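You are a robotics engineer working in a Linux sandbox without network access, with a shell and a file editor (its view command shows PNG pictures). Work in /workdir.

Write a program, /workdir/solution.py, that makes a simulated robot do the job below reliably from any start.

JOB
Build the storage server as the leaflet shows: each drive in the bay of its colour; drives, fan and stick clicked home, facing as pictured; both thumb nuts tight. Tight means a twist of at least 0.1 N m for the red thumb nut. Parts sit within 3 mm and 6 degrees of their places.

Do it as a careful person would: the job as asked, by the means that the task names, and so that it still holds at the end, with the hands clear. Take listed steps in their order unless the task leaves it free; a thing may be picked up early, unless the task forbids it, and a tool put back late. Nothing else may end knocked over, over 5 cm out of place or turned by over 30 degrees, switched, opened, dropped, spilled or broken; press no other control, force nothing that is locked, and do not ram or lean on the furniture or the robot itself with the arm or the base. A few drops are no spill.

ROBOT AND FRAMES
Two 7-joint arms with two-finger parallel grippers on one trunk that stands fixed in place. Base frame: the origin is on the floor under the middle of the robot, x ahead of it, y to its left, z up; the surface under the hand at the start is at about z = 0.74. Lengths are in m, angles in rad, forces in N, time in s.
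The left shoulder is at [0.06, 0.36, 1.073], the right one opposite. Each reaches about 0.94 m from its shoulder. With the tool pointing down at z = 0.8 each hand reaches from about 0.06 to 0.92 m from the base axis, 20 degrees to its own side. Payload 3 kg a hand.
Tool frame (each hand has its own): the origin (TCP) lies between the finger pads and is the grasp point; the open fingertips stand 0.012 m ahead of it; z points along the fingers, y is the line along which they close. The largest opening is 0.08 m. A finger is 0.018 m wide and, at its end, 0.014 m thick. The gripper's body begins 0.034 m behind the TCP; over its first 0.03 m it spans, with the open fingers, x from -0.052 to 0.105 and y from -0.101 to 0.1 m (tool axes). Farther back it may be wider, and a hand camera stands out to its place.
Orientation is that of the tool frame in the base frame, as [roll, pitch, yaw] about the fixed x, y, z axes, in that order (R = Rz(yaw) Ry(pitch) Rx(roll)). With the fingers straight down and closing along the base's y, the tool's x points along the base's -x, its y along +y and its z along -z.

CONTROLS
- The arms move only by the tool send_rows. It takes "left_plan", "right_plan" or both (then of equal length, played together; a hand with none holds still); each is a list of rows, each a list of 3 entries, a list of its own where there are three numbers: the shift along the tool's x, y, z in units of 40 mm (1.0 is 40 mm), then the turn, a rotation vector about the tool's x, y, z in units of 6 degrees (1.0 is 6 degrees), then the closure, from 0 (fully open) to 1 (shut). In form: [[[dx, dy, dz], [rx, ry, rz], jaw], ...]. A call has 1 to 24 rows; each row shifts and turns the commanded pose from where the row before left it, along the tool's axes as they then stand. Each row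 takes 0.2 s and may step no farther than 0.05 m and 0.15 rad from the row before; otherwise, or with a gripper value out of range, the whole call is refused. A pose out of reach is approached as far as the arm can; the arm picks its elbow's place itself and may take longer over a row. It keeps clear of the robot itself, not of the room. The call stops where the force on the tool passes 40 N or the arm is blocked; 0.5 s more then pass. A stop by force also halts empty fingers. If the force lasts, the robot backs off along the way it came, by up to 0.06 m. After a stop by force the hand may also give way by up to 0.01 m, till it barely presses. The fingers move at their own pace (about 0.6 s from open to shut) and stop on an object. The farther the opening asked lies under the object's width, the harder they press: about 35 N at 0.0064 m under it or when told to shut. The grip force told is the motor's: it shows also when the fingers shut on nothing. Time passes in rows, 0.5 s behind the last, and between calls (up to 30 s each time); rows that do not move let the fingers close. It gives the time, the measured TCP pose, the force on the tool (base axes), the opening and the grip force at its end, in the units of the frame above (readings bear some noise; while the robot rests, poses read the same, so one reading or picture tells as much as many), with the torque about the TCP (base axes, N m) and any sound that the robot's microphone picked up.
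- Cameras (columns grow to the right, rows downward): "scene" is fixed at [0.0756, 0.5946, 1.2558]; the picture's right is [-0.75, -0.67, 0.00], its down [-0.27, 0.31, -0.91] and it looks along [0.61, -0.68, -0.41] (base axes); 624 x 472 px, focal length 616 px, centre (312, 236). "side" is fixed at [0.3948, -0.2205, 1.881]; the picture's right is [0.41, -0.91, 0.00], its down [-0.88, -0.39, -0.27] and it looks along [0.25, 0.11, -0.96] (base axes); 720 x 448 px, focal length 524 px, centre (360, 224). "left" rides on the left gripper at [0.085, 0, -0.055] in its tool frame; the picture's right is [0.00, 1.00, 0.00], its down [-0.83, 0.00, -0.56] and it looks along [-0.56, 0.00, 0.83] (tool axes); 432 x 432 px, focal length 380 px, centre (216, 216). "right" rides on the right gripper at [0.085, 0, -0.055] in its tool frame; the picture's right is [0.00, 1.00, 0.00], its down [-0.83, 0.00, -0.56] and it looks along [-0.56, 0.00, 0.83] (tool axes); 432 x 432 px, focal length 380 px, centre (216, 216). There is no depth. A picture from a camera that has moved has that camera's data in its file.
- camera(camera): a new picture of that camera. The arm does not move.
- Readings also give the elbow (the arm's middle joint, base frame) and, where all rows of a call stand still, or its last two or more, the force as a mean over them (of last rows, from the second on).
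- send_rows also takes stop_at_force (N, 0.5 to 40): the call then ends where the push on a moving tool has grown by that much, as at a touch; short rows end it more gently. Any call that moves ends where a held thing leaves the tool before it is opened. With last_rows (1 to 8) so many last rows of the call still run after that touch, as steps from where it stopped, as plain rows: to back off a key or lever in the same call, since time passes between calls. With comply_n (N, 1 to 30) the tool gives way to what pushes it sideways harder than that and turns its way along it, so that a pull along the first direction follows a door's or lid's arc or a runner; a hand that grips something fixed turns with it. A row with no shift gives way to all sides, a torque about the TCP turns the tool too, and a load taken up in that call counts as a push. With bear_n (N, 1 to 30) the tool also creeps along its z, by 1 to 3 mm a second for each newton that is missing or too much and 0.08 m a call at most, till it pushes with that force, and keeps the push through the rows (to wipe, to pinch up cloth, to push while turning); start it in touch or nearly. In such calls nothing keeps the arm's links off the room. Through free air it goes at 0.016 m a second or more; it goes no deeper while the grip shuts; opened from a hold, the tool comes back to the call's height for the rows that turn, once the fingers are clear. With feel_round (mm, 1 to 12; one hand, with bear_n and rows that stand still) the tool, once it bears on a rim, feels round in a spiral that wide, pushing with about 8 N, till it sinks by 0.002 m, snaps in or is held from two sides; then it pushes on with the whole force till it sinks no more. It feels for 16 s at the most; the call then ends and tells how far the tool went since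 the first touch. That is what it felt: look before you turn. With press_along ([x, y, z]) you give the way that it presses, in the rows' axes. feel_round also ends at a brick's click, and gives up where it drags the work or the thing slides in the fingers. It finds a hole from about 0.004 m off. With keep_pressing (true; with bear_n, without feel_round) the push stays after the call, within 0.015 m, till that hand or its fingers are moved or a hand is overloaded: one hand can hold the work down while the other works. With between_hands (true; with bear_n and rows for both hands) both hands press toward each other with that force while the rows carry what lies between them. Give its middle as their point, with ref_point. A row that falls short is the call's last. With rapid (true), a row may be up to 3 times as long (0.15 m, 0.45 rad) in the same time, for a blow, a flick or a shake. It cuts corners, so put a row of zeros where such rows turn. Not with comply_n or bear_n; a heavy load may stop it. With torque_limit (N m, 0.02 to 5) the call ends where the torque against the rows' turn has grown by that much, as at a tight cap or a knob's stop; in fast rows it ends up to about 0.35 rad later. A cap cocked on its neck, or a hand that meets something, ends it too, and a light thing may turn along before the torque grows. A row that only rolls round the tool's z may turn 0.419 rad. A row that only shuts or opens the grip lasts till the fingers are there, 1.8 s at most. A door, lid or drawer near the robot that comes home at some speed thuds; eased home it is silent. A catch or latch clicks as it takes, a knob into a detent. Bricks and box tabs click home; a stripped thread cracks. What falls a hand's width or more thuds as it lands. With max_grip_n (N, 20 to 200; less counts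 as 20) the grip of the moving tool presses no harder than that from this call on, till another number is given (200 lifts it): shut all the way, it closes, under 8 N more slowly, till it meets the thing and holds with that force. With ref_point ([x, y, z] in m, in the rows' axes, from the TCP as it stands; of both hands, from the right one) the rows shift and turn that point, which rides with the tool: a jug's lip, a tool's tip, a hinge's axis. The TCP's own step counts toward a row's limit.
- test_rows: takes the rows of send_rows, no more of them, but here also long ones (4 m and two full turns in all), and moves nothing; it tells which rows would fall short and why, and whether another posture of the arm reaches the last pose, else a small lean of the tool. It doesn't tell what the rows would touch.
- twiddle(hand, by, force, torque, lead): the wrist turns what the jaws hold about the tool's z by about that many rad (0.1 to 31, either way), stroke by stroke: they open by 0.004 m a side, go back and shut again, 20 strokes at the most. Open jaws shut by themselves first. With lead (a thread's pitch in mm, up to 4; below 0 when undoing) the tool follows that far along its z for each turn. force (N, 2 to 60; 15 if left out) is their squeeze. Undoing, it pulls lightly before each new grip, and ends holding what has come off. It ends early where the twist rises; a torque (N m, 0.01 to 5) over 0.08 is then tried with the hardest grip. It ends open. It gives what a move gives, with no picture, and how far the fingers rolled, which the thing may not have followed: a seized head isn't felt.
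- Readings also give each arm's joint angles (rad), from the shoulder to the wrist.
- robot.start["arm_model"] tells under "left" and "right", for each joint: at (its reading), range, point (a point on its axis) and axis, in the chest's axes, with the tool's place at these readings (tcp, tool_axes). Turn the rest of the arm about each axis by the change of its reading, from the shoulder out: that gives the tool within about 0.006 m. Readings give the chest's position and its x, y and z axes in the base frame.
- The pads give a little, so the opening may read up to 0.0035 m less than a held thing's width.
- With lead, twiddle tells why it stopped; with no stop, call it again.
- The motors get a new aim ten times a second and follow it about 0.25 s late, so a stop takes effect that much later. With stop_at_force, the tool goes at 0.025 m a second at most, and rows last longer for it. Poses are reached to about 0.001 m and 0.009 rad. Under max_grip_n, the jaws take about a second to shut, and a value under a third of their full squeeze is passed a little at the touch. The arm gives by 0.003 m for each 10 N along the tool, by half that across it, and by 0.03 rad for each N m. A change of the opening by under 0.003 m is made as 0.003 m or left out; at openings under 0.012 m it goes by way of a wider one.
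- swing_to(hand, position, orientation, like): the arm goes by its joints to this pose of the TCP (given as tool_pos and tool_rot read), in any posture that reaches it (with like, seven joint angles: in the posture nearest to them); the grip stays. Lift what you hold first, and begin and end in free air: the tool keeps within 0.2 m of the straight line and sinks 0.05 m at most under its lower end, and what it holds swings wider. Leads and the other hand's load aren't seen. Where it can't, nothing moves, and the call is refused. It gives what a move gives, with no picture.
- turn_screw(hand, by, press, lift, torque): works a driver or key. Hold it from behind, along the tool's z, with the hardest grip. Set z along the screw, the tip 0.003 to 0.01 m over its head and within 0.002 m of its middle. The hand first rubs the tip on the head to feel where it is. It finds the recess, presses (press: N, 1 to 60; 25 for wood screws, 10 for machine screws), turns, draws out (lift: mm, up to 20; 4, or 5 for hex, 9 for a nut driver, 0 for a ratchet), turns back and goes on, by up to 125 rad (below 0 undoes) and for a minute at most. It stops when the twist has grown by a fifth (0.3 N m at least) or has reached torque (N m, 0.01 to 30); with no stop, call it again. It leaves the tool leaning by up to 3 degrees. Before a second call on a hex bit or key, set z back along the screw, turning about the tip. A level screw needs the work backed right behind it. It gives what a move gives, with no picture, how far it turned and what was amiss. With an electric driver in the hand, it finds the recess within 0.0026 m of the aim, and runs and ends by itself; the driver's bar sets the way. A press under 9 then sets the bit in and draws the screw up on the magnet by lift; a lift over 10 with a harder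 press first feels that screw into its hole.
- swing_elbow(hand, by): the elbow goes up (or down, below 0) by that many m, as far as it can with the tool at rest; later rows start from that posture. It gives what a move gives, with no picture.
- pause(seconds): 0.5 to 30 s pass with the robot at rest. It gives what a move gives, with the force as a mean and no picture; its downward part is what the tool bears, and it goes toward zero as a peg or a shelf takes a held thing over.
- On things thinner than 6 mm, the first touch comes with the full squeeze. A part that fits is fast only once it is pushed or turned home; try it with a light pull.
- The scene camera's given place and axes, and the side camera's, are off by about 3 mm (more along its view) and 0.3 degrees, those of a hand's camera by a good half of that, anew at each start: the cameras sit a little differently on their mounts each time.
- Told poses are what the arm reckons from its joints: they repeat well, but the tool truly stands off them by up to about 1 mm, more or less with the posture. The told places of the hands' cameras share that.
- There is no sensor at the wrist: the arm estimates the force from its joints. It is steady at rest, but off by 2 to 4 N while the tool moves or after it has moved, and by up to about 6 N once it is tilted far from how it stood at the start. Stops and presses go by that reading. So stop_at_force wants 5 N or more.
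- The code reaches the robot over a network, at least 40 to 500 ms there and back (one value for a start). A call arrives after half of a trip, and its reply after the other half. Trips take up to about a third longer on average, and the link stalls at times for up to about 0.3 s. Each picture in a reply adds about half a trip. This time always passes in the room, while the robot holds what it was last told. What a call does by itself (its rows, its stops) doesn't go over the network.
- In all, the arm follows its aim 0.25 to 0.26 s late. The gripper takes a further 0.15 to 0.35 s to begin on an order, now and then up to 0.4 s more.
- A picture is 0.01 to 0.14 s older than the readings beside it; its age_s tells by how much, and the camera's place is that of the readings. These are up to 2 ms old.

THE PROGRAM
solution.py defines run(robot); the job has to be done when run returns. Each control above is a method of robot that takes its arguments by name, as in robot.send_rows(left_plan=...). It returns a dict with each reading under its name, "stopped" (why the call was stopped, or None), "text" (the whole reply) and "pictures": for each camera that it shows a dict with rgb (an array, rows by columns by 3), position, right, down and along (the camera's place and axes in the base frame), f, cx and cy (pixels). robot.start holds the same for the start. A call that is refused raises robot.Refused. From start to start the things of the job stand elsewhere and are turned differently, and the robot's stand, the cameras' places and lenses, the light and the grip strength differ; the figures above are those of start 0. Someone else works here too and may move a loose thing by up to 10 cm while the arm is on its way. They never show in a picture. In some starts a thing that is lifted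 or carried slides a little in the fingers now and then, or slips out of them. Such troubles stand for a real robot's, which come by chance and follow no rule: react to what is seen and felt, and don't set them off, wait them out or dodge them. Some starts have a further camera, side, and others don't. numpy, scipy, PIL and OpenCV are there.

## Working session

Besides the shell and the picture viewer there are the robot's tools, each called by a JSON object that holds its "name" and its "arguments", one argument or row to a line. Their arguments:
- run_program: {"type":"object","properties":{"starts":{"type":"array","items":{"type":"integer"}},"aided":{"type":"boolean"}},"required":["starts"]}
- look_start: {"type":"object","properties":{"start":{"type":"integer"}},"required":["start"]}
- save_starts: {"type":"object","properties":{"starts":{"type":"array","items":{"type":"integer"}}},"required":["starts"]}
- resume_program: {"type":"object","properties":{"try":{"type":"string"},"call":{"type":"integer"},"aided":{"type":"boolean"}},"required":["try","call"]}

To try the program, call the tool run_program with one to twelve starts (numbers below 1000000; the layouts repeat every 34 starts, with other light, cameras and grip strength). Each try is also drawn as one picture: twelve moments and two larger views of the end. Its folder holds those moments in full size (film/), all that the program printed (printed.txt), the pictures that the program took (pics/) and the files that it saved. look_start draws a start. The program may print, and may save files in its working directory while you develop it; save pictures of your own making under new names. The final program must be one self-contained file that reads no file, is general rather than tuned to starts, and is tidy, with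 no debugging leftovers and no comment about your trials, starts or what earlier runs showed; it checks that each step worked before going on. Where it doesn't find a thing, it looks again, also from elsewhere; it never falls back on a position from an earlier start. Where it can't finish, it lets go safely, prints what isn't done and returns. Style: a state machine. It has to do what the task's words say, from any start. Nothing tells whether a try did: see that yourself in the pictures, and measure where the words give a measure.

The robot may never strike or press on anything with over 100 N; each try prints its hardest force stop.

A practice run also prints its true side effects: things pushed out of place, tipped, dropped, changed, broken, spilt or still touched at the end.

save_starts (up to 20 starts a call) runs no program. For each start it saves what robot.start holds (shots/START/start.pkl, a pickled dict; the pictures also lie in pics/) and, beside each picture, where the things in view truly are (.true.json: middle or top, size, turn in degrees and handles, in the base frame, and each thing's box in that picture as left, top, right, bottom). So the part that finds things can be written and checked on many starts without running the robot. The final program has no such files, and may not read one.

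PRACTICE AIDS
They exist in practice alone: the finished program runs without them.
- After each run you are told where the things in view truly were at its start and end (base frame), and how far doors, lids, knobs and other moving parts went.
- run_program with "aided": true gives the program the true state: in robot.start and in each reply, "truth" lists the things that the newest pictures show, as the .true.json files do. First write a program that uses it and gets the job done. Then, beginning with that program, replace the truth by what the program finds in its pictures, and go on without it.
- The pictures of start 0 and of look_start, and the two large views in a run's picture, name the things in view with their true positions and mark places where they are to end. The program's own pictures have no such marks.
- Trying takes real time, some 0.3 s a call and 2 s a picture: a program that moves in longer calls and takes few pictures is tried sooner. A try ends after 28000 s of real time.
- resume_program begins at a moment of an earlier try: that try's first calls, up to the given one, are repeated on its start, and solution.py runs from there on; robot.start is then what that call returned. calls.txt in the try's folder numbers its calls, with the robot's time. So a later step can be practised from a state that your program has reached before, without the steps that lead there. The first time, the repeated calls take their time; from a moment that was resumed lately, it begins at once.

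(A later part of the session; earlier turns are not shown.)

```bash
cd /workdir && cat src/b_arm.py; cat src/z_dev.py
```

```text
# ---------------------------------------------------------------- the arms

class Trouble(Exception):
    """A step did not work out."""


DOWN = turn(y=np.pi)
CAMERA = shift(0.085, 0, -0.055) @ frame(rotation=np.transpose([[0, 1, 0], [-0.8267, 0, -0.5627], [-0.5627, 0, 0.8267]]))
FULL_OPENING = 0.08
FINGERTIP = 0.012
WRIST = (0, 0, -0.207)
OUT_OF_REACH = "out of reach"


def finger_boxes(opening):
    inner = opening / 2 / MM
    steps = ((9.3, 14.5, -6, 12), (9.5, 17.3, -9, -6), (10, 19.7, -13, -9), (10, 22.6, -18, -13), (10.5, 26.5, -34, -18))
    return Boxes.spanning([[(-half, half), (sign * inner, sign * (inner + thick)), (back, front)]
                           for sign in (-1, 1) for half, thick, back, front in steps])


PALM = Boxes.spanning([[(-22, 22), (-103, 103), (-50, -34)], [(-31, 31), (-103, 103), (-110, -50)],
                       [(-52, -30), (-16, 16), (-83, -45)], [(78, 108), (-16, 16), (-85, -48)],
                       [(30, 90), (-16, 16), (-100, -68)], [(-44, 44), (-44, 44), (-290, -110)]])


def rod(start, end, radius):
    along = unit(end - start)
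    across = unit(np.cross(along, UP + 1e-3))
    axes = np.transpose([along, across, np.cross(along, across)])
    return Boxes((start + end) / 2, axes, [np.linalg.norm(end - start) / 2 + radius, radius, radius])


class Chain:
    """Kinematics of one arm, for many poses at once."""

    def __init__(self, model, chest, side):
        self.rest = np.array(model["at"])
        self.low, self.high = np.transpose(model["range"]) + [[0.08], [-0.08]]
        self.low[3] = 0.75
        self.points = place(chest, model["point"])
        self.axes = unit(np.array(model["axis"])) @ chest[:3, :3].T
        self.tool = chest @ frame(model["tcp"], Rotation.from_matrix(np.transpose(model["tool_axes"])).as_matrix())
        self.sign = 1 if side == "right" else -1

    def forward(self, joints):
        """Tool poses, joint points and joint axes."""
        moved = np.tile(np.eye(4), (len(joints), 1, 1))
        points, axes = [], []
        for point, axis, angle in zip(self.points, self.axes, (joints - self.rest).T):
            points.append(moved[:, :3, :3] @ point + moved[:, :3, 3])
            axes.append(moved[:, :3, :3] @ axis)
            step = np.tile(np.eye(4), (len(joints), 1, 1))
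            step[:, :3, :3] = Rotation.from_rotvec(angle[:, None] * axis).as_matrix()
            step[:, :3, 3] = point - step[:, :3, :3] @ point
            moved = moved @ step
        return moved @ self.tool, np.stack(points, 1), np.stack(axes, 1)

    def bearing(self, pose):
        wrist = place(pose, WRIST) - self.points[0]
        return np.arctan2(wrist[1], wrist[0])

    def split(self, pose):
        """Position, lean from straight down, and spin counted within the last joint's range."""
        axis = np.cross(-UP, pose[:3, 2])
        lean = unit(axis) * np.arctan2(np.linalg.norm(axis), -pose[2, 2])
        middle = self.bearing(pose) + self.sign * np.pi / 4
        spin = middle + wrapped(heading(turn(*-lean) @ pose @ DOWN) - middle)
        return np.r_[pose[:3, 3], lean[:2], spin]

    @staticmethod
    def merge(parts):
        return shift(*parts[:3]) @ turn(*parts[3:5]) @ turn(z=parts[5]) @ DOWN

    def turning(self, start, goal):
        """How far the tool turns from start to goal, the way round that the wrist can."""
        change = self.split(goal) - self.split(start)
        return np.linalg.norm(change[3:5]) + abs(change[5])

    def between(self, start, goal, step):
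        """Poses from start to goal, no farther apart than the step."""
        count = int(max(apart(start, goal)[0] / step, self.turning(start, goal) / min(3.5 * step, 0.14))) + 1
        return [self.merge(parts) for parts in np.linspace(self.split(start), self.split(goal), count + 1)[1:]]

    def solve(self, poses):
        """Joint angles with the elbow up, and a strain that is infinite for poses out of reach."""
        goals = np.array(poses)
        bearing = np.array([self.bearing(pose) for pose in poses])
        spin = np.array([self.split(pose)[5] for pose in poses])
        joints = np.tile([0, 0.4, 0, 1.6, 0, 1.0, 0], (len(goals), 1))
        joints[:, 0], joints[:, 6] = self.sign * bearing, self.sign * (bearing - spin)
        for gain in [0.3] * 14 + [0.0] * 6:
            joints = np.clip(joints, self.low, self.high)
            tools, points, axes = self.forward(joints)
            error = np.c_[goals[:, :3, 3] - tools[:, :3, 3],
                          0.2 * Rotation.from_matrix(goals[:, :3, :3] @ tools[:, :3, :3].transpose(0, 2, 1)).as_rotvec()]
            slope = np.concatenate([np.cross(axes, tools[:, None, :3, 3] - points), 0.2 * axes], axis=2)
            pull = -gain * joints * [0, 0, 1, 0, 0.3, 0, 0]
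            rest = error - np.einsum("njk,nj->nk", slope, pull)
            solved = np.linalg.solve(slope.transpose(0, 2, 1) @ slope + 2e-4 * np.eye(6), rest[..., None])
            joints = joints + np.clip(pull + (slope @ solved)[..., 0], -0.4, 0.4)
        room = np.minimum(joints - self.low, self.high - joints)
        strain = np.exp(-np.maximum(room, 0) / 0.25).sum(1)
        return joints, np.where(np.linalg.norm(error, axis=1) < 1.5 * MM, strain, np.inf)

    def links(self, joints):
        """Boxes round the upper arm, forearm and wrist, for each set of joint angles."""
        tools, points, _ = self.forward(joints)
        return [Boxes.joined([rod(p[1], p[3], 0.065), rod(p[3], p[4], 0.055), rod(p[4], place(tool, WRIST), 0.045)])
                for tool, p in zip(tools, points)]

    def wrist_gaps(self, joints, obstacles):
        """How far the wrist and the fork on its inner side stay from the obstacles."""
        _, points, axes = self.forward(joints)
        inward, back = self.sign * axes[:, 5], unit(points[:, 3] - points[:, 4])
        balls = ((-0.01, 0, 0.052), (0.04, 0, 0.052), (0.085, 0, 0.046), (0.08, 0.07, 0.046), (0.06, 0.13, 0.05), (0.01, 0.19, 0.06))
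        return np.min([obstacles.distance(points[:, 4] + aside * inward + behind * back) - radius for aside, behind, radius in balls], 0)


class Link:
    """The robot and its newest readings."""

    def __init__(self, robot):
        self.robot = robot
        self.readings = dict(robot.start)
        self.clicked = False

    def call(self, control, **arguments):
        try:
            reply = getattr(self.robot, control)(**arguments)
        except self.robot.Refused as refusal:
            raise Trouble(f"{control} was refused: {refusal}") from refusal
        self.readings.update(reply)
        self.clicked |= "snap" in reply["text"]
        return reply


class Arm:
    """One arm: its readings, its room in space and its plain moves."""

    def __init__(self, link, side):
        self.link, self.side = link, side
        start = link.readings
        chest = frame(start["chest position"], np.transpose(start["chest axes"]))
        self.chain = Chain(start["arm_model"][side], chest, side)
        self.opening = min(self.gap, FULL_OPENING)
        self.camera_offset = None
        self.exact = None
        self.width = 0.0

    def reading(self, name):
        return np.array(self.link.readings[f"{self.side}_{name}"], float)

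    @property
    def pose(self):
        """The tool's pose: as the newest picture tells it, which is the finer measure, until the arm moves."""
        if self.exact is not None:
            return self.exact
        return frame(self.reading("tool_pos"), Rotation.from_euler("xyz", self.reading("tool_rot")).as_matrix())

    @property
    def gap(self):
        return float(self.reading("finger_gap"))

    @property
    def empty(self):
        """Whether the jaws have shut farther than the thing that they held would let them."""
        return self.gap < max(self.width - 4 * MM, 0.4 * self.width)

    @property
    def wandered(self):
        """How far the upper arm has rolled away from the posture with the elbow up, for which paths are planned."""
        return abs(self.reading("joint angles")[2] - self.chain.solve([self.pose])[0][0, 2])

    def hand(self, opening=None):
        """Boxes round the hand, in the tool frame."""
        return Boxes.joined([PALM, finger_boxes(self.gap if opening is None else opening)])

    def body(self):
        return Boxes.joined([self.hand().at(self.pose), *self.chain.links(self.reading("joint angles")[None])])

    def send(self, steps, **options):
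        """Sends steps given in the tool frame, and returns the reply."""
        closure = float(np.clip(1 - self.opening / FULL_OPENING, 0, 1))
        rows = [[(step[:3] / 0.04).tolist(), (step[3:] / (6 * DEG)).tolist(), closure] for step in map(untwist, steps)]
        self.exact = None
        return self.link.call("send_rows", **{f"{self.side}_plan": rows}, **options)

    def follow(self, poses, **options):
        """Runs through the poses, and returns why it was stopped, if it was."""
        steps = [inverse(a) @ b for a, b in zip([self.pose, *poses], poses)]
        for first in range(0, len(steps), 24):
            stopped = self.send(steps[first:first + 24], **options)["stopped"]
            if stopped:
                return stopped
            if apart(self.pose, poses[:first + 24][-1])[0] > 0.02:
                return OUT_OF_REACH
        return None

    def creep(self, corners, force):
        """Goes slowly from corner to corner, and stops where the push grows by this force."""
        corners = [self.pose, *corners]
        return self.follow([pose for a, b in zip(corners, corners[1:]) for pose in self.chain.between(a, b, 2 * MM) + [b]], stop_at_force=force)

    def straighten(self):
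        """Swings into the posture with the elbow up. The hand must be in free air."""
        position, orientation, like = self.reading("tool_pos"), self.reading("tool_rot"), self.chain.solve([self.pose])[0][0]
        self.exact = None
        self.link.call("swing_to", hand=self.side, position=position.tolist(), orientation=orientation.tolist(), like=like.tolist())

    def set_opening(self, opening, **options):
        self.opening = opening
        return self.send([np.eye(4)] * 2, **options)


# ================================================================ development hooks (not part of the final program)
import pickle, time, re, traceback
np.set_printoptions(precision=1, suppress=True, linewidth=200)
_log = None
_B = None
_n = [0]; _n0 = [0]; _t0 = time.time()
def log(*a):
    _log.write(' '.join(map(str, a)) + '\n'); _log.flush()
def _p(T):
    return f"({T[0,3]*1000:.1f},{T[1,3]*1000:.1f},{(T[2,3]-BENCH_Z)*1000:.1f} h{heading(T)/DEG:.1f} l{np.arccos(np.clip(abs(T[2,2]),0,1))/DEG:.1f})"
def _d(A, B):
    s = untwist(inverse(A) @ B); return f"{s[:3]*1000}{s[3:]/DEG}"
_call = Link.call
def _c(self, control, **k):
    if _n[0] - _n0[0] > CAP or time.time() - _t0 > 7000: raise RuntimeError('development cap')
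    r = _call(self, control, **k); _n[0] += 1
    side = k.get('hand') or k.get('camera') or ('left' if 'left_plan' in k else 'right')
    extra = ' | '.join(l for l in r['text'].split('\n') if l.strip() and 'mean force' not in l and 'stops so far' not in l and not re.match(r'(t|left_\w+|right_\w+|\w+ angles|chest \w+|truth|\w+ joints allow.*?):', l))
    if control != 'camera':
        opt = {a: b for a, b in k.items() if 'plan' not in a and a != 'hand'}
        n = len(k.get(side + '_plan', ()))
        P = np.array(r[side + '_tool_pos']) * 1000 - [0, 0, 740]
        log(f"   #{_n[0]} t{r['t']:.0f} {side[0]} {control if control!='send_rows' else n} {opt or ''} p{P} F{np.array(r[side+'_force'])} gap{r[side+'_finger_gap']*1000:.1f}/{r[side+'_finger_force']:.0f}", extra[:400])
    else:
        self.pic = r['pictures'][side]
    if 'truth' in r: self.truth = r['truth']
    return r
Link.call = _c
_pic = World.picture
def _picture(self, arm):
    v = _pic(self, arm); v.n = _n[0]
    pickle.dump(dict(pic=self.link.pic, camera=v.camera, blockers=(v.blockers.centre, v.blockers.axes, v.blockers.half), tool=arm.pose, side=arm.side, gap=arm.gap,
                     things=[(t.name, t.pose, t.lost) for t in self.things], truth=getattr(self.link, 'truth', None)), open(f'v{_n[0]:03d}.pkl', 'wb'))
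    log(f"   #{_n[0]} picture {arm.side}")
    return v
World.picture = _picture
_bf = best_fit
def best_fit(shape, guesses, *a, **k):
    p, m = _bf(shape, guesses, *a, **k); _marks.append(round(m, 2)); return p, m
_marks = []
def _wrap(name):
    f = getattr(World, name)
    def g(self, thing, views, *a, **k):
        before = thing.pose; _marks.clear(); t = time.time(); r = f(self, thing, views, *a, **k)
        log(f"      {name} {thing.name} {r if isinstance(r,bool) else round(r,2)} {_marks or ''} {_p(thing.pose)} d{_d(before, thing.pose) if apart(before,thing.pose)[0]<0.3 else ''} {time.time()-t:.1f}s")
        return r
    setattr(World, name, g)
for _name in ('locate', 'refine', 'gauge'): _wrap(_name)
def _state(s):
    f = getattr(Build, s)
    def g(self):
        log(f"{s.upper()} {self.thing.name if self.thing and s not in ('choose','survey','slide') else ''}"); t = time.time()
        if STOP and STOP(self, s): return State.DONE
        if s == 'choose':
            pickle.dump(dict(things=[(t.local, t.lost, None if t.carrier is None else getattr(t.carrier, 'side', 'chassis')) for t in self.world.things],
                             fallen=[(t.fallen, t.origin) for t in self.world.things], done=[x.done for x in self.steps], aligned=self.aligned, arms=[(a.camera_offset, a.opening, a.width) for a in self.world.arms],
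                             model=self.link.readings['arm_model'], readings={k: v for k, v in self.link.readings.items() if k not in ('pictures','truth')}, thing=self.thing and self.world.things.index(self.thing)), open(f's{_n[0]:03d}.pkl', 'wb'))
        try: r = f(self)
        except Trouble as e:
            log('TROUBLE', e); raise
        if s == 'choose' and r in (State.PICK, State.CARRY, State.HAND_OVER):
            c = self.plan
            log(f"   plan {self.thing.name} {'seat' if c.final else 'relay'} {c.first.arm.side} cost{c.first.cost:.2f} tool{_p(self.thing.pose@c.first.grip.pose)} goal{c.goal is not None and _p(c.goal)}", f"via {_p(c.meeting)} tool{_p(c.meeting@c.second.grip.pose)}" if c.second else '', f'{time.time()-t:.1f}s')
        return r
    setattr(Build, s, g)
for _s in State:
    if hasattr(Build, _s.name.lower()): _state(_s.name.lower())
def run(robot):
    global _log, _B
    _log = open('log.txt', 'w'); t = time.time()
    saved = pickle.loads(RESUME) if RESUME else None
    if saved and 'arm_model' not in robot.start: robot.start['arm_model'] = saved['model']
    _B = b = Build(robot)
    if saved:
        _n0[0] = _n[0] = saved['n']; w = b.world
        for th, (local, lost, car) in zip(w.things, saved['things']):
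            th.local, th.lost, th.carrier = local, lost, {None: None, 'chassis': w.chassis, 'left': w.arms[0], 'right': w.arms[1]}[car]
        for th, f in zip(w.things, saved.get('fallen', ())): th.fallen, th.origin = f
        for x, d in zip(b.steps, saved['done']): x.done = d
        for a, (o, op, wd) in zip(w.arms, saved['arms']): a.camera_offset, a.opening, a.width = o, op, wd
        b.aligned = saved['aligned']; b.thing = None if saved['thing'] is None else w.things[saved['thing']]
        _sv = Build.survey
        def once(self):
            Build.survey = _sv; return State.CHOOSE
        Build.survey = once
    try: b.run()
    except Exception:
        log(traceback.format_exc()); print(traceback.format_exc()[-600:])
    log(f"END done={sum(x.done for x in b.steps)} real {time.time()-t:.0f}s cpu {time.process_time():.0f}s sim {b.link.readings['t']:.0f}s")
```

```bash
cd /workdir && cat L.sh; ./L.sh 039_start1081 470 570 | cut -c1-210
```

```text
#!/bin/bash
# L.sh RUN LINEFROM LINETO [width]
sed -n "$2,$3p" runs/$1*/log.txt | sed "s/{'stop_at_force': \([0-9]*\)}/f\1/; s/stopped in row \([0-9]*\) ([a-z]* hand): the force on the tool ch[a-z]* by/STOP\1/; s/ as much as was asked.*got//; s/; the commanded pose is now the measured one//; s/, 'press_along': \[[^]]*\]//; s/ [0-9.]*s$//; s/|\? \?hardest press of base, trunk or arm so far: [0-9]* N//; s/  */ /g; s/\[ /[/g" | grep -v "picture [lr]" | cut -c1-${4:-170}
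INSERT fan
 #291 t936 r 24 f20 p[583.9 -165.1 130.3] F[-1.3 -0.1 -0.4] gap24.4/28 
 #292 t942 r 24 f20 p[583.4 -164.5 122.2] F[0.8 0. -1.1] gap24.4/29 
 #293 t946 r 14 f20 p[591.2 -164.6 125.5] F[-1.3 -1.1 -0.6] gap24.4/29 
 #294 t947 r 4 f9 p[591.3 -164.8 121.3] F[-2.2 0. -0.6] gap24.4/29 
 #295 t949 r 2 p[591.5 -165. 121.8] F[-0.9 -1.8 1.1] gap29.2/0 
 #296 t952 r 9 p[591.9 -165. 186.3] F[-1.3 0.1 -1.4] gap29.6/0 
PRESS fan
 #297 t957 r 17 p[619.6 -164.3 187.3] F[-0.9 0.4 0.1] gap0.0/20 
 #298 t960 r 7 f8 p[618.5 -164.2 138.4] F[0.1 -1.3 1.4] gap0.0/20 
 #299 t966 r 24 f34 p[619.2 -164.2 121. ] F[-1.5 -0.3 9.1] gap0.0/20 
 #300 t969 r 12 f34 p[618.9 -164.4 119.8] F[-12. -4.8 33.2] gap0.0/20 heard: snap
 #301 t971 r 9 p[619.1 -165.1 171.7] F[-0.2 -1.4 -1.3] gap0.0/20 
CHECK fan
 refine chassis 0.7 (618.0,-77.4,0.9 h-89.2 l0.2) d[-0. -0. 0.4][-0.1 0.2 0.1]
 locate fan True [0.73] (619.2,-164.0,29.0 h-89.4 l0.5) d[-0.5 -0. 0.4][0. 0.3 -0.1]
CHOOSE 
 plan dust filter seat left cost0.05 tool(700.5,196.3,94.1 h-179.5 l0.7) goal(616.9,7.5,29.2 h-89.2 l0.2) 
PICK dust filter
 #303 t977 r 17 p[449.6 -500.1 379.2] F[0.2 0. -0.2] gap0.0/20 
 #304 t982 l 15 p[699.2 197.2 186.5] F[0.9 0.9 -0.7] gap26.4/0 
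 locate dust filter True [0.78] (721.7,198.2,5.1 h-90.0 l1.7) d[-0.5 -2.9 1. ][-1.6 0.1 -0.4]
 #306 t986 l 7 f10 p[701.1 194.3 135.7] F[0.4 -0.3 -0.3] gap26.4/0 
 locate dust filter True [0.79] (722.6,196.9,4.7 h-89.5 l1.0) d[1.3 0.9 -0.4][0.5 -0.7 0.4]
 #308 t990 l 6 f10 p[700.5 196.2 96. ] F[1.7 1.4 -0.7] gap26.4/0 
 #309 t992 l 2 p[700.5 196.2 96.2] F[1.8 1.1 -0.6] gap5.4/29 
 #310 t994 l 7 f25 p[700.6 196.1 108.1] F[-0.2 -0.2 -2.6] gap5.4/29 
CARRY dust filter
 #311 t996 l 24 p[693.5 168.5 143.6] F[0.9 1.6 0. ] gap0.0/20 stopped in row 6 (left hand): the held thing left the tool
TROUBLE the dust filter slipped out
RECOVER dust filter
 #312 t998 l 2 p[693.6 168.3 143.5] F[2.3 1.7 -0.3] gap13.0/0 
 #313 t1000 l 8 p[693.6 168.6 187.6] F[0.9 0.3 -1.5] gap13.0/0 
CHOOSE 
SURVEY 
 #314 t1006 l 24 p[601.9 251.4 359.5] F[1.2 -1.3 -4.2] gap79.6/0 
 #315 t1010 l 14 p[547.8 299.9 460.9] F[2.4 0.2 -3.9] gap79.6/0 
 #317 t1013 l 9 p[547.6 39. 461.4] F[1.9 1. -3.1] gap79.6/0 
 #319 t1019 l 24 p[486.4 329.8 410. ] F[0.6 -2.4 -1.6] gap79.6/0 
 #320 t1023 l 14 p[450.6 500. 379.3] F[1.4 -0.9 0. ] gap79.6/0 
 #321 t1028 r 24 p[511.4 -309.6 430.9] F[-1. -0.7 0.2] gap80.0/0 
 #322 t1032 r 14 p[547.4 -199. 460.5] F[0.7 -1.8 -0.2] gap80.0/0 
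 #324 t1036 r 8 p[578.1 -414.7 461.8] F[0.2 -0.9 -0.4] gap80.0/0 
 locate dust filter True [0.59, 0.61, 0.1, 0.1, 0.0, 0.66] (700.2,196.1,16.4 h-89.8 l20.3) d[-27.1 -14.3 -36.1][-19.2 1.1 0.1]
CHOOSE 
 plan dust filter seat left cost0.64 tool(708.9,194.1,109.1 h-179.3 l20.3) goal(616.9,7.5,29.2 h-89.2 l0.2) 
PICK dust filter
 #326 t1050 r 24 p[490.5 -473.1 405.4] F[-0.3 -0.2 0.6] gap80.0/0 
 #327 t1053 r 11 p[449.7 -500.7 379.8] F[0.7 -1.2 0.9] gap80.0/0 
 #328 t1057 l 15 p[708.4 193.5 191.1] F[-0.8 0.8 -0.8] gap26.0/0 
 locate dust filter True [0.85, 0.36, 0.03, 0.0, 0.0] (699.9,196.4,17.2 h-89.9 l20.7) d[-0.2 -0.6 0.6][-0.4 0.1 -0.1]
 #330 t1061 l 6 f10 p[710.5 193. 150.6] F[-0.8 0.2 1.3] gap26.0/0 
 locate dust filter True [0.81, 0.35, 0.16, 0.0, 0.0] (699.8,196.0,17.4 h-90.0 l20.9) d[0.3 -0.2 0.2][-0.1 -0.1 -0.2]
 #332 t1065 l 6 f10 p[709.4 193.2 110.5] F[0.6 0.8 0.7] gap26.0/0 
 #333 t1067 l 2 p[709.4 193.5 110.4] F[0.7 0.7 0.5] gap6.0/29 
 #334 t1069 l 8 f25 p[710. 193.4 122.3] F[1.4 0.2 -1.8] gap6.0/30 
CARRY dust filter
 #335 t1074 l 24 p[682.1 93. 163.5] F[0.2 1. -0.9] gap0.0/23 stopped in row 17 (left hand): the held thing left the tool
TROUBLE the dust filter slipped out
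RECOVER dust filter
 #336 t1075 l 2 p[682.2 93.1 163.6] F[0.7 0.1 -2. ] gap13.0/0 
 #337 t1077 l 5 p[681.6 93.1 187. ] F[1. -1.8 -1. ] gap13.0/0 
CHOOSE 
SURVEY 
 #338 t1083 l 24 p[597.2 255.2 328.7] F[1.3 -1.8 -2.9] gap80.0/0 
 #339 t1086 l 14 p[547.5 349.7 412.5] F[2.1 -0.4 -1.8] gap80.0/0 
 #341 t1090 l 9 p[549. 90. 411.5] F[0.8 0.8 -2.9] gap80.0/0 
 #343 t1096 l 24 p[486.2 348.3 392.1] F[1. -1.7 -2.2] gap80.0/0 
 #344 t1100 l 14 p[450. 499. 379.4] F[-0.2 -0.5 -0.7] gap80.0/0 
 #345 t1102 l swing_to {'position': [0.45, 0.499, 1.1194], 'orientation': [3.138, -0.002, 3.14], 'like': [-0.34106148331368624, -0.44235917001563174, 0.000232857535479639
 #346 t1108 r 24 p[511.4 -279.3 399.9] F[-0.3 -2.4 -0.3] gap80.0/0 
 #347 t1111 r 14 p[547.5 -150.4 411.6] F[-0.3 -1. 0.3] gap80.0/0 
 #349 t1114 r 8 p[578.4 -365.1 410.5] F[0. 0.5 1.3] gap80.0/0 
 locate dust filter True [0.24, 0.39, 0.44, 0.0, 0.0, 0.65] (667.8,93.4,18.6 h-75.2 l84.2) d[0.1 -38.4 -54.6][75.9 -44.9 53.4]
CHOOSE 
TROUBLE no way to take the dust filter
RECOVER dust filter
CHOOSE 
TROUBLE no way to take the dust filter
RECOVER dust filter
CHOOSE 
TROUBLE no way to take the dust filter
RECOVER dust filter
CHOOSE 
TROUBLE no way to take the dust filter
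RECOVER dust filter
CHOOSE 
TROUBLE no way to take the dust filter
```

```bash
cd /workdir && ./L.sh 039_start1082 590 660 | cut -c1-210
```

```text
 #360 t1237 l twiddle {'by': 20, 'force': 15, 'torque': 0.2, 'lead': 0.8} p[605.6 136.1 151.9] F[-0.7 0. 1.4] gap28.0/0 fingers rolled: 19.548 | strokes: 7
 #361 t1299 l twiddle {'by': 20, 'force': 15, 'torque': 0.2, 'lead': 0.8} p[605.2 136.7 151.2] F[0. 0.9 0.5] gap28.0/0 fingers rolled: 15.708 | strokes: 6
 #362 t1323 l twiddle {'by': 20, 'force': 40, 'torque': 0.2, 'lead': 0.8} p[605. 136.2 150.9] F[-0.3 1.1 0.8] gap28.0/0 fingers rolled: 2.356 | strokes: 3 | stopped: the 
 #363 t1325 l 8 p[604.8 136.4 187.2] F[-0.6 0.6 0.3] gap30.8/0 
CHECK thumb nut
 refine chassis 0.39 (615.9,19.3,2.9 h-85.5 l0.2) d[-0.4 0.1 1.6][0.1 0.1 -0.1]
 locate thumb nut True [0.74, 0.0, 0.0, 0.0, 0.0, 0.0, 0.0, 0.0, 0.0, 0.0, 0.0, 0.0, 0.0, 0.0, 0.0] (607.2,136.7,138.5 h-85.5 l0.2) d[-0.2 0.4 0.5][-0. 0. -0.]
CHOOSE 
 plan boot stick seat left cost1.38 tool(709.3,353.2,39.2 h5.4 l30.7) goal(543.9,-71.6,31.4 h-85.5 l0.2) 
PICK boot stick
 #365 t1331 l 24 p[467. 459.9 358.8] F[0.6 0.8 0.6] gap37.8/0 
 #366 t1332 l 3 p[450. 500.3 380.6] F[0.4 0.1 -0.3] gap37.8/0 
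 #367 t1334 l swing_to {'position': [0.45, 0.5003, 1.1206], 'orientation': [-3.14, 0.0, -3.14], 'like': [-0.3452113641079417, -0.4416246482754546, -6.338696101007826e-05,
 #368 t1339 l 24 p[627.8 399.2 250.4] F[-0.5 0.7 0.8] gap37.8/0 
 #369 t1342 l 11 p[709.6 354.2 190.8] F[0.2 1.8 0. ] gap37.8/0 
 locate boot stick True [0.59] (710.3,353.1,4.2 h-90.1 l1.1) d[-0.6 2.4 0. ][1.4 0.6 -4.7]
 #371 t1348 l 15 f10 p[709.7 355. 79.5] F[-0.1 0.9 0.3] gap37.8/0 
 locate boot stick True [0.58] (711.3,353.8,4.1 h-90.3 l0.8) d[-0.7 1. -0. ][1.5 0.5 -0.2]
 #373 t1351 l 6 f10 p[709.8 354.3 38.7] F[-0.5 2.1 1.4] gap37.8/0 
 #374 t1352 l 2 p[709.8 355. 38.9] F[-0.5 1.9 1.3] gap17.8/35 
 #375 t1354 l 8 f25 p[709.9 355. 51.2] F[-1.1 0.6 0.5] gap17.8/35 
CARRY boot stick
 #376 t1360 l 24 p[782.9 175.1 104.4] F[-0.3 1.6 0. ] gap17.8/34 
 #377 t1365 l 24 p[701.2 27.6 203.6] F[0.5 1. -0.6] gap9.8/0 heard: thud, thud | stopped in row 24 (left hand): the held thing left the tool
TROUBLE the boot stick slipped out
RECOVER boot stick
 #378 t1366 l 2 p[701.1 27.6 203.4] F[0.1 0.7 -0.2] gap21.7/0 
CHOOSE 
SURVEY 
 #379 t1370 l 12 p[547.7 248.6 410.7] F[0.2 1.7 0.2] gap80.1/0 
 #381 t1376 l 24 p[485. 408.9 392.8] F[-0.8 0.4 0.5] gap80.1/0 
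 #382 t1380 l 14 p[449.4 501.9 381.7] F[0. 1. 0.] gap80.1/0 
 #383 t1382 l swing_to {'position': [0.4494, 0.5019, 1.1217], 'orientation': [-3.138, -0.002, 3.138], 'like': [-0.3497645989436339, -0.44069094576860807, -0.0001180953838
 #384 t1387 l 24 p[511.2 178.7 401. ] F[-0.7 2.3 0.7] gap80.1/0 
 #385 t1391 l 14 p[547. -9.5 412.4] F[-0.3 1.9 -0.8] gap80.1/0 
 #387 t1396 l 24 p[485.3 312.9 392. ] F[0.1 0.3 -0.2] gap80.1/0 
 #388 t1400 l 14 p[447.9 500.4 380.1] F[0.9 0.6 1.1] gap80.1/0 
 #389 t1405 r 24 p[510.7 -340.9 399.6] F[-0.6 -1.9 -0.3] gap79.4/0 
 #390 t1408 r 14 p[547.5 -250.6 411.2] F[-1.4 -2. 0.3] gap79.4/0 
 #392 t1411 r 8 p[578.1 -463.5 410.9] F[-0.7 -1. -0.9] gap79.4/0 
 locate boot stick True [0.06, 0.24, 0.38, 0.46, 0.0, 0.0, 0.0, 0.0, 0.0, 0.0] (898.8,-12.5,8.9 h-122.4 l89.1) d[37.6 194.4 -162.5][-0.5 -88.8 -0.3]
CHOOSE 
TROUBLE no way to take the boot stick
RECOVER boot stick
CHOOSE 
TROUBLE no way to take the boot stick
RECOVER boot stick
CHOOSE 
TROUBLE no way to take the boot stick
RECOVER boot stick
CHOOSE 
TROUBLE no way to take the boot stick
RECOVER boot stick
CHOOSE 
TROUBLE no way to take the boot stick
RECOVER boot stick
CHOOSE 
TROUBLE no way to take the boot stick
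RECOVER boot stick
CHOOSE 
TROUBLE no way to take the boot stick
RECOVER boot stick
CHOOSE 
TROUBLE no way to take the boot stick
```

```bash
cd /workdir && ls runs/039_start1081 | head -30 | tr '\n' ' '; ls runs/039_start1081/v3*.pkl | tail -5; cat ov.py | head -40; cat rs.py
```

```text
calls.txt film film.png log.txt pics printed.txt s013.pkl s035.pkl s047.pkl s057.pkl s069.pkl s082.pkl s099.pkl s109.pkl s126.pkl s147.pkl s169.pkl s181.pkl s192.pkl s211.pkl s230.pkl s250.pkl s270.pkl s279.pkl s302.pkl s313.pkl s325.pkl s337.pkl s350.pkl solution.py runs/039_start1081/v331.pkl
runs/039_start1081/v340.pkl
runs/039_start1081/v342.pkl
runs/039_start1081/v348.pkl
runs/039_start1081/v350.pkl
"""ov.py RUN N[,N..] name [scale] : overlay of the believed pose after that picture"""
from dev import *
def getview(run,n):
    d=load(f'runs/{run}/v{int(n):03d}.pkl'); v=View(d['pic'],d['camera'],Boxes(*d['blockers'])); v.rgb=d['pic']['rgb']; v.d=d; return v
class _R:
    class Refused(Exception): pass
def world(d):
    r=_R(); r.start=load('shots/0/start.pkl'); w=World(Link(r))
    for t,(n,p,l) in zip(w.things,d['things']): t.local,t.lost=p,l
    return w
if __name__=='__main__':
    ims=[]
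    for n in sys.argv[2].split(','):
        v=getview(sys.argv[1],n); w=world(v.d)
        names=sys.argv[3].split(',') if len(sys.argv)>3 else []
        items=[(t.shape,t.pose) for t in w.things if not t.lost and any(k in t.name for k in names)]
        ims.append(overlay(v,items,float(sys.argv[4]) if len(sys.argv)>4 else 2))
    mont(ims,min(len(ims),int(sys.argv[5]) if len(sys.argv)>5 else 2),"tmp/a.png")
"""restore a Build offline from sNNN.pkl"""
from dev import *
from ov import getview
class R:
    class Refused(Exception): pass
def restore(run,n,start=0):
    s=load(glob.glob(f'runs/{run}*/s{n:03d}.pkl')[0]); r=R(); r.start=s.get('readings') or load(f'shots/{start}/start.pkl')
    b=Build(r); w=b.world
    for th,(local,lost,car) in zip(w.things,s['things']):
        th.gripped,th.local,th.lost,th.carrier=local,local,lost,{None:None,'chassis':w.chassis,'left':w.arms[0],'right':w.arms[1]}[car]
    for th,f in zip(w.things,s.get('fallen',())): th.fallen,th.origin=f
    for x,d in zip(b.steps,s['done']): x.done=d
    for a,(o,op,wd) in zip(w.arms,s['arms']): a.camera_offset,a.opening,a.width=o,op,wd
    b.aligned=s['aligned']; b.thing=None if s['thing'] is None else w.things[s['thing']]
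    return b
def P(T): return f"({T[0,3]*1000:.1f},{T[1,3]*1000:.1f},{(T[2,3]-BENCH_Z)*1000:.1f} h{heading(T)/DEG:.1f} l{np.arccos(np.clip(abs(T[2,2]),0,1))/DEG:.1f})"
```

```bash
cd /workdir && python ov.py 039_start1081 340,342 filter 1.6 2
```

```text
(no output)
```

View /workdir/tmp/a.png

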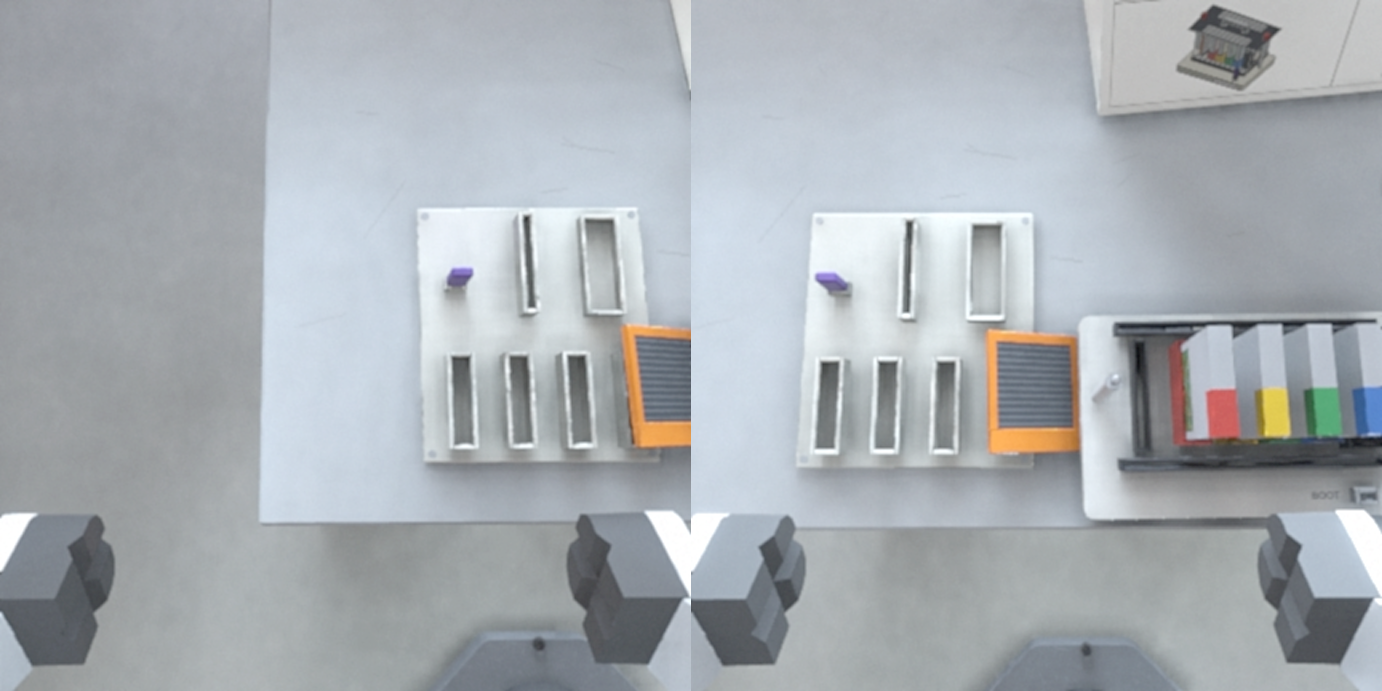

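```bash
cd /workdir && grep -n "def tuck" -A 22 src_v38/g_job.py; grep -n "^def fit" -A 62 src/c_see.py; grep -n "def doubt" -A 8 src/c_see.py
```

```text
183:    def tuck(self, thing, goal, step):
184-        """Lowers a long thing into its slot. The far corner goes in first and finds the slot's end, then the rest swings down."""
185-        arm, tool, mouth = thing.carrier, inverse(thing.local), step.mouth
186-        half = thing.shape.solid.half[0] * [1, 1, 0]
187-        corner = -np.sign(tool[:3, 3]) * half * (half == half.max())
188-        along, across = unit(corner), unit(np.cross(UP, corner))
189-        tilt = 6 * MM / half.max()
190-
191-        def pose(inside, height, tilt, aside=0):
192-            return goal @ shift(*corner + (aside * across - inside * along) * MM + height * UP) @ turn(*tilt * across) @ shift(*-corner) @ tool
193-
194-        slack = 1.5 * (step.misses % 3)
195-        sway, beyond = 0.012 * half.max() / MM + slack / 3, 0.03 * half.max() / MM + slack
196-        path = [pose(4 + slack, mouth + under * MM, tilt, side * sway) for under, side in ((3, 0), (0, 0), (-1.5, 1), (-3, -1), (-5, 1), (-9, 0))]
197-        arm.creep(path + [pose(-beyond, mouth - 9 * MM, tilt), pose(-beyond, max(mouth - 10 * MM, 0), 0)], 20)
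198-
199-    def take(self, thing, arm, grip):
200-        arm.set_opening(max(grip.width - 8 * MM, 0))
201-        if not -min(4 * MM, 0.6 * grip.width) < arm.gap - grip.width < 2.5 * MM + 0.012 * abs(grip.roll):
202-            arm.set_opening(min(max(arm.gap, grip.width) + 10 * MM, FULL_OPENING))
203-            raise Trouble(f"the {arm.side} hand missed the {thing.name}")
204-        arm.width = grip.width
205-        miss = (inverse(arm.pose) @ thing.pose @ grip.approach)[:3, 3] * [1, 0, 1]
242:def fit(shape, pose, views, others, about, spread):
243-    """Lays the model's edges on those in the pictures. The pose may err by spread in the frame about.
244-
245-    Returns the pose and the share of the edges that were found."""
246-    spread, total = np.array(spread), np.zeros(6)
247-    result, share = pose, 0.0
248-    for width, rounds in ((1.0, 7), (0.25, 4), (0.05, 0)):
249-        evidence = [edge_evidence(shape, result, view, others, about, spread) for view in views]
250-        moves, places, weights = (np.float32(np.concatenate(part)) for part in zip(*evidence))
251-        if len(moves) < 8:
252-            return pose, 0.0
253-        lever = np.linalg.norm(moves, axis=1)
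254-        firmness = 0.004 * len(moves)
255-
256-        def score(trials, width):
257-            misses = (np.float32(trials) @ moves.T)[:, None] - places.T
258-            blur = np.maximum(0.4 * width * lever, 0.9)
259-            return (weights.T / (1 + (misses / blur) ** 2)).max(1).sum(1) - firmness * ((total + trials) ** 2).sum(1)
260-
261-        step = anneal(score, width, rounds, 400)
262-        for _ in range(8):
263-            misses = places - (moves @ step)[:, None]
264-            pull = weights * np.exp(-misses ** 2 / 1.6)
265-            pull *= pull / (pull.sum(1, keepdims=True) + 1e-9)
266-            step += np.linalg.solve((moves.T * pull.sum(1)) @ moves + firmness * np.eye(6),
267-                                    moves.T @ (pull * misses).sum(1) - firmness * (total + step))
268-        share = float((weights * np.exp(-misses ** 2 / 3)).max(1).mean())
269-        total += step
270-        result = about @ twist(total * spread) @ inverse(about) @ pose
271-    return result, share
272-
273-
274-def colour_match(spots, turns, places, views, depths, expected=False):
275-    """How well the pictures bear out a thing's colours, for many poses given by their turns and places.
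276-
277-    Unless the thing is expected there, a colour that is out of sight counts against it."""
278-    points = spots[:, :3] @ turns.transpose(0, 2, 1) + places[:, None]
279-    normals = spots[:, 3:6] @ turns.transpose(0, 2, 1)
280-    colours = spots[:, 6].astype(int)
281-    agree, seen = np.zeros((2, *points.shape[:2]))
282-    for view, free in zip(views, depths):
283-        pixels, depth = view.project(points)
284-        weight = np.clip(3 * (unit(view.eye - points) * normals).sum(2), 0, 1) * view.reaches(pixels, depth, free)
285-        agree += weight * view.colour_at(pixels, colours)
286-        seen += weight
287-    kinds = colours[:, None] == np.unique(colours)
288-    in_sight = np.minimum(seen, 1) @ kinds / kinds.sum(0)
289-    borne, trust = (agree @ kinds) / (seen @ kinds + 1e-6), in_sight / (in_sight + 0.15) + 1e-6
290-    if expected:
291-        return np.exp(np.average(np.log(0.05 + borne), 1, trust)) * trust.max(1)
292-    return np.exp(np.log(0.05 + borne * trust).mean(1))
293-
294-
295-def colour_guesses(shape, rest, views, taken, depths):
296-    """Poses, lying in the way rest, that put the thing's colours where the pictures show them."""
297-    spots, level = shape.upper_spots(rest), lowest(shape.solid.at(rest)) + 5 * MM
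298-    colour = COLOURS.index(shape.colour)
299-    anchors = spots[spots[:, 6] == colour]
300-    anchors = anchors[anchors[:, 5] >= anchors[:, 5].max() - 0.5]
301-
302-    def match(trials):
303-        turns = Rotation.from_rotvec(trials[:, 2:] * UP).as_matrix()
304-        free = taken.distance(np.c_[trials[:, :2], np.full(len(trials), level)]) > 0
109:    def doubt(self, distance, askew=False):
110-        """The spread for a thing at rest whose place is known to about this distance."""
111-        size, lean = np.linalg.norm(self.solid.corners()[..., :2], axis=2).max(), 7 * DEG if askew else self.lean
112-        return [distance, distance, min(0.02 * size, 1.2 * MM) + lean * size, lean, lean, min(distance / size, 0.2)]
113-
114-    def upper_spots(self, pose):
115-        """A choice of the coloured spots that do not face down in this pose, in the base frame."""
116-        spots = np.c_[place(pose, self.spots[:, :3]), self.spots[:, 3:6] @ pose[:3, :3].T, self.spots[:, 6]]
117-        spots = spots[(spots[:, 5] > -0.1) & (self.opaque.distance(self.spots[:, :3]) > 0)]
```

```bash
cd /workdir && grep -n "CARRY thumb" -A 14 runs/039_start1083/log.txt | grep -E "CARRY|refine|picture|gauge" | cut -c1-170 | tail -24; grep -n "^def edge_evidence" -A 45 src/c_see.py
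```

```text
46:CARRY thumb nut
50-   #24 picture right
51-      gauge thumb nut 0.52  (696.8,-422.1,13.4 h-90.2 l0.0) d[0.1 0.3 0. ][ 0.5 -0.1  0. ] 0.1s
53-   #26 picture right
54-      gauge thumb nut 0.52  (697.2,-421.6,4.0 h-89.7 l0.0) d[-0.   0.2  0. ][0.2 0.  0. ] 0.1s
59-   #30 picture right
570:CARRY thumb nut
573-   #347 picture right
574-      gauge thumb nut 0.53  (619.9,-198.9,157.9 h-88.0 l0.0) d[-0.4  0.3 -0. ][-0.6 -0.6 -0. ] 0.0s
575-      refine chassis 0.69  (615.3,-81.1,0.8 h-87.9 l0.2) d[ 0.1 -0.6  0.7][ 0.   0.1 -0. ] 0.1s
577-   #349 picture right
578-      gauge thumb nut 0.56  (619.7,-198.0,149.9 h-88.0 l0.0) d[ 0. -0. -0.][-0.2 -0.  -0. ] 0.0s
579-      refine chassis 0.67  (615.3,-80.8,1.0 h-87.9 l0.2) d[-0.3  0.1  0.2][-0.  0.  0.] 0.1s
603:CARRY thumb nut
607-   #366 picture right
608-      gauge thumb nut 0.52  (610.7,34.1,158.5 h-88.3 l0.0) d[0.3 0.1 0. ][ 0.3 -0.8 -0. ] 0.0s
609-      refine chassis 0.35  (616.2,-82.2,5.6 h-88.6 l0.3) d[0.9 1.7 4.7][ 0.   0.1 -0.5] 0.0s
611-   #368 picture right
612-      gauge thumb nut 0.51  (613.4,34.1,156.6 h-88.4 l0.0) d[0.1 0.1 0. ][-0.1 -0.1  0. ] 0.0s
613-      refine chassis 0.66  (616.6,-82.8,2.1 h-88.7 l0.4) d[ 0.6  0.3 -3.5][ 0.   0.  -0.1] 0.0s
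208:def edge_evidence(shape, pose, view, others, about, spread):
209-    """For each edge point in sight: how it moves across itself with the pose, and the picture's edges near it."""
210-    points, tangents, colours = edges_in_sight(shape, pose, view, others)
211-    pixels, depth = view.project(points)
212-    along = unit(view.project(points + MM * tangents)[0] - pixels)
213-    outward = np.c_[-along[:, 1], along[:, 0]]
214-    gradient = np.c_[view.focal * outward, -(outward * (pixels - view.centre)).sum(1)] / depth[:, None]
215-    gradient = gradient @ view.camera[:3, :3].T @ about[:3, :3]
216-    moves = np.c_[gradient, np.cross(place(inverse(about), points), gradient)] * spread
217-    reach = int(np.clip(2.5 * np.linalg.norm(moves, axis=1).max(initial=0), 5, 60))
218-    offsets = np.arange(-reach, reach + 0.1, 0.5)
219-    line = pixels[:, None] + offsets[:, None] * outward[:, None]
220-    du, dv = (sum(sample(slope, line + side * along[:, None]) for side in (-1.5, 0, 1.5)) / 3 for slope in view.slopes)
221-    across = np.linalg.norm(du * outward[:, None, :1] + dv * outward[:, None, 1:], axis=2)
222-    aslant = np.linalg.norm(du * along[:, None, :1] + dv * along[:, None, 1:], axis=2)
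223-    before, here, after = across[:, :-2], across[:, 1:-1], across[:, 2:]
224-    clear = np.maximum(here - 1.5 * aslant[:, 1:-1], 0) ** 2
225-    inside = view.colour_at(line[:, 1:-1] - 1.8 * outward[:, None], colours[:, None])
226-    weights = clear / (clear + 0.02 ** 2) * (0.2 + 0.8 * inside) * (here > before) * (here >= after) * view.frames(line[:, 1:-1], 1)
227-    places = offsets[1:-1] + 0.25 * np.clip((after - before) / (2 * here - before - after + 1e-9), -1, 1)
228-    best = np.argsort(-weights * np.exp(-(offsets[1:-1] / reach) ** 2), axis=1)[:, :6]
229-    return moves, np.take_along_axis(places, best, 1), np.take_along_axis(weights, best, 1)
230-
231-
232-def anneal(score, width, rounds, count):
233-    """The best of ever narrower random trials of six unit-spread numbers."""
234-    elite = np.zeros((1, 6))
235-    for _ in range(rounds):
236-        trials = np.r_[elite, elite[RANDOM.integers(len(elite), size=count)] + width * RANDOM.normal(size=(count, 6))]
237-        elite = trials[np.argsort(-score(trials, width))[:count // 16]]
238-        width *= 0.62
239-    return elite[0]
240-
241-
242-def fit(shape, pose, views, others, about, spread):
243-    """Lays the model's edges on those in the pictures. The pose may err by spread in the frame about.
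244-
245-    Returns the pose and the share of the edges that were found."""
246-    spread, total = np.array(spread), np.zeros(6)
247-    result, share = pose, 0.0
248-    for width, rounds in ((1.0, 7), (0.25, 4), (0.05, 0)):
249-        evidence = [edge_evidence(shape, result, view, others, about, spread) for view in views]
250-        moves, places, weights = (np.float32(np.concatenate(part)) for part in zip(*evidence))
251-        if len(moves) < 8:
252-            return pose, 0.0
253-        lever = np.linalg.norm(moves, axis=1)
```

```bash
cd /workdir && python ov.py 039_start1083 366,368 chassis 1.7 2; sed -n 603,632p runs/039_start1083/log.txt | cut -c1-200
```

```text
CARRY thumb nut
   #363 t1205 r 24  p[ 750.1 -214.6   72.4] F[-0.2  0.6 -0.2] gap17.4/18 
   #364 t1210 r 24  p[689.2 -43.2 163. ] F[0.  0.  0.3] gap17.4/18 
   #365 t1213 r 10  p[610.5  35.2 171.8] F[-0.1  0.4 -0.4] gap17.4/18 
   #366 picture right
      gauge thumb nut 0.52  (610.7,34.1,158.5 h-88.3 l0.0) d[0.3 0.1 0. ][ 0.3 -0.8 -0. ] 0.0s
      refine chassis 0.35  (616.2,-82.2,5.6 h-88.6 l0.3) d[0.9 1.7 4.7][ 0.   0.1 -0.5] 0.0s
   #367 t1215 r 3 {'stop_at_force': 8} p[613.6  34.6 169.6] F[0.3 0.9 0.1] gap17.4/19 
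   #368 picture right
      gauge thumb nut 0.51  (613.4,34.1,156.6 h-88.4 l0.0) d[0.1 0.1 0. ][-0.1 -0.1  0. ] 0.0s
      refine chassis 0.66  (616.6,-82.8,2.1 h-88.7 l0.4) d[ 0.6  0.3 -3.5][ 0.   0.  -0.1] 0.0s
INSERT thumb nut
   #369 t1219 r 13 {'stop_at_force': 9} p[613.3  34.5 157.2] F[-0.3 -0.7  1. ] gap17.4/18 stopped in row 12 (right hand): the force on the tool changed by as much as was asked; the commanded pose now 
SCREW thumb nut
   #370 t1239 r twiddle {'by': 20, 'force': 15, 'torque': 0.2, 'lead': 0.8} p[611.8  35.9 153.7] F[-1.5 -0.1  0.6] gap4.2/26 heard: thud | fingers rolled: 3.665 | strokes: 2 | stopped: the grip shut o
   #371 t1241 r 7  p[612.8  36.  187.6] F[ 0.4  0.3 -0.4] gap30.3/0 
CHECK thumb nut
   #372 picture right
      refine chassis 0.0  (616.6,-82.8,1.0 h-88.7 l0.4) d[ 0.  -0.  -1.1][0. 0. 0.] 0.0s
      locate thumb nut False [0.04, 0.0, 0.0, 0.0, 0.0, 0.0, 0.0, 0.0, 0.0, 0.0, 0.0, 0.0, 0.0, 0.0, 0.0, 0.0, 0.0, 0.0, 0.0, 0.0, 0.0, 0.0, 0.0, 0.0, 0.0, 0.0, 0.0, 0.0, 0.0, 0.0, 0.0, 0.0, 0.0, 0.0,
TROUBLE the thumb nut is not home
RECOVER thumb nut
CHOOSE 
SURVEY 
   #373 t1247 r 20  p[ 449.9 -501.   379. ] F[-0.3  0.6 -0.3] gap30.3/0 
   #374 t1248 r swing_to {'position': [0.4499, -0.501, 1.119], 'orientation': [3.14, 0.0, -3.141], 'like': [-0.3482005624515381, -0.44156167933516566, -7.686547403697927e-05, 2.3973744126673275, 0.001
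   #375 t1254 l 24  p[511.8 404.7 399.5] F[ 3.   1.1 -2.3] gap80.1/0 
   #376 t1257 l 14  p[547.4 349.2 410.6] F[ 2.5  2.3 -1.7] gap80.1/0 
   #377 picture left
   #378 t1260 l 9  p[547.3  90.  410. ] F[ 2.7  1.2 -2. ] gap80.1/0 
```

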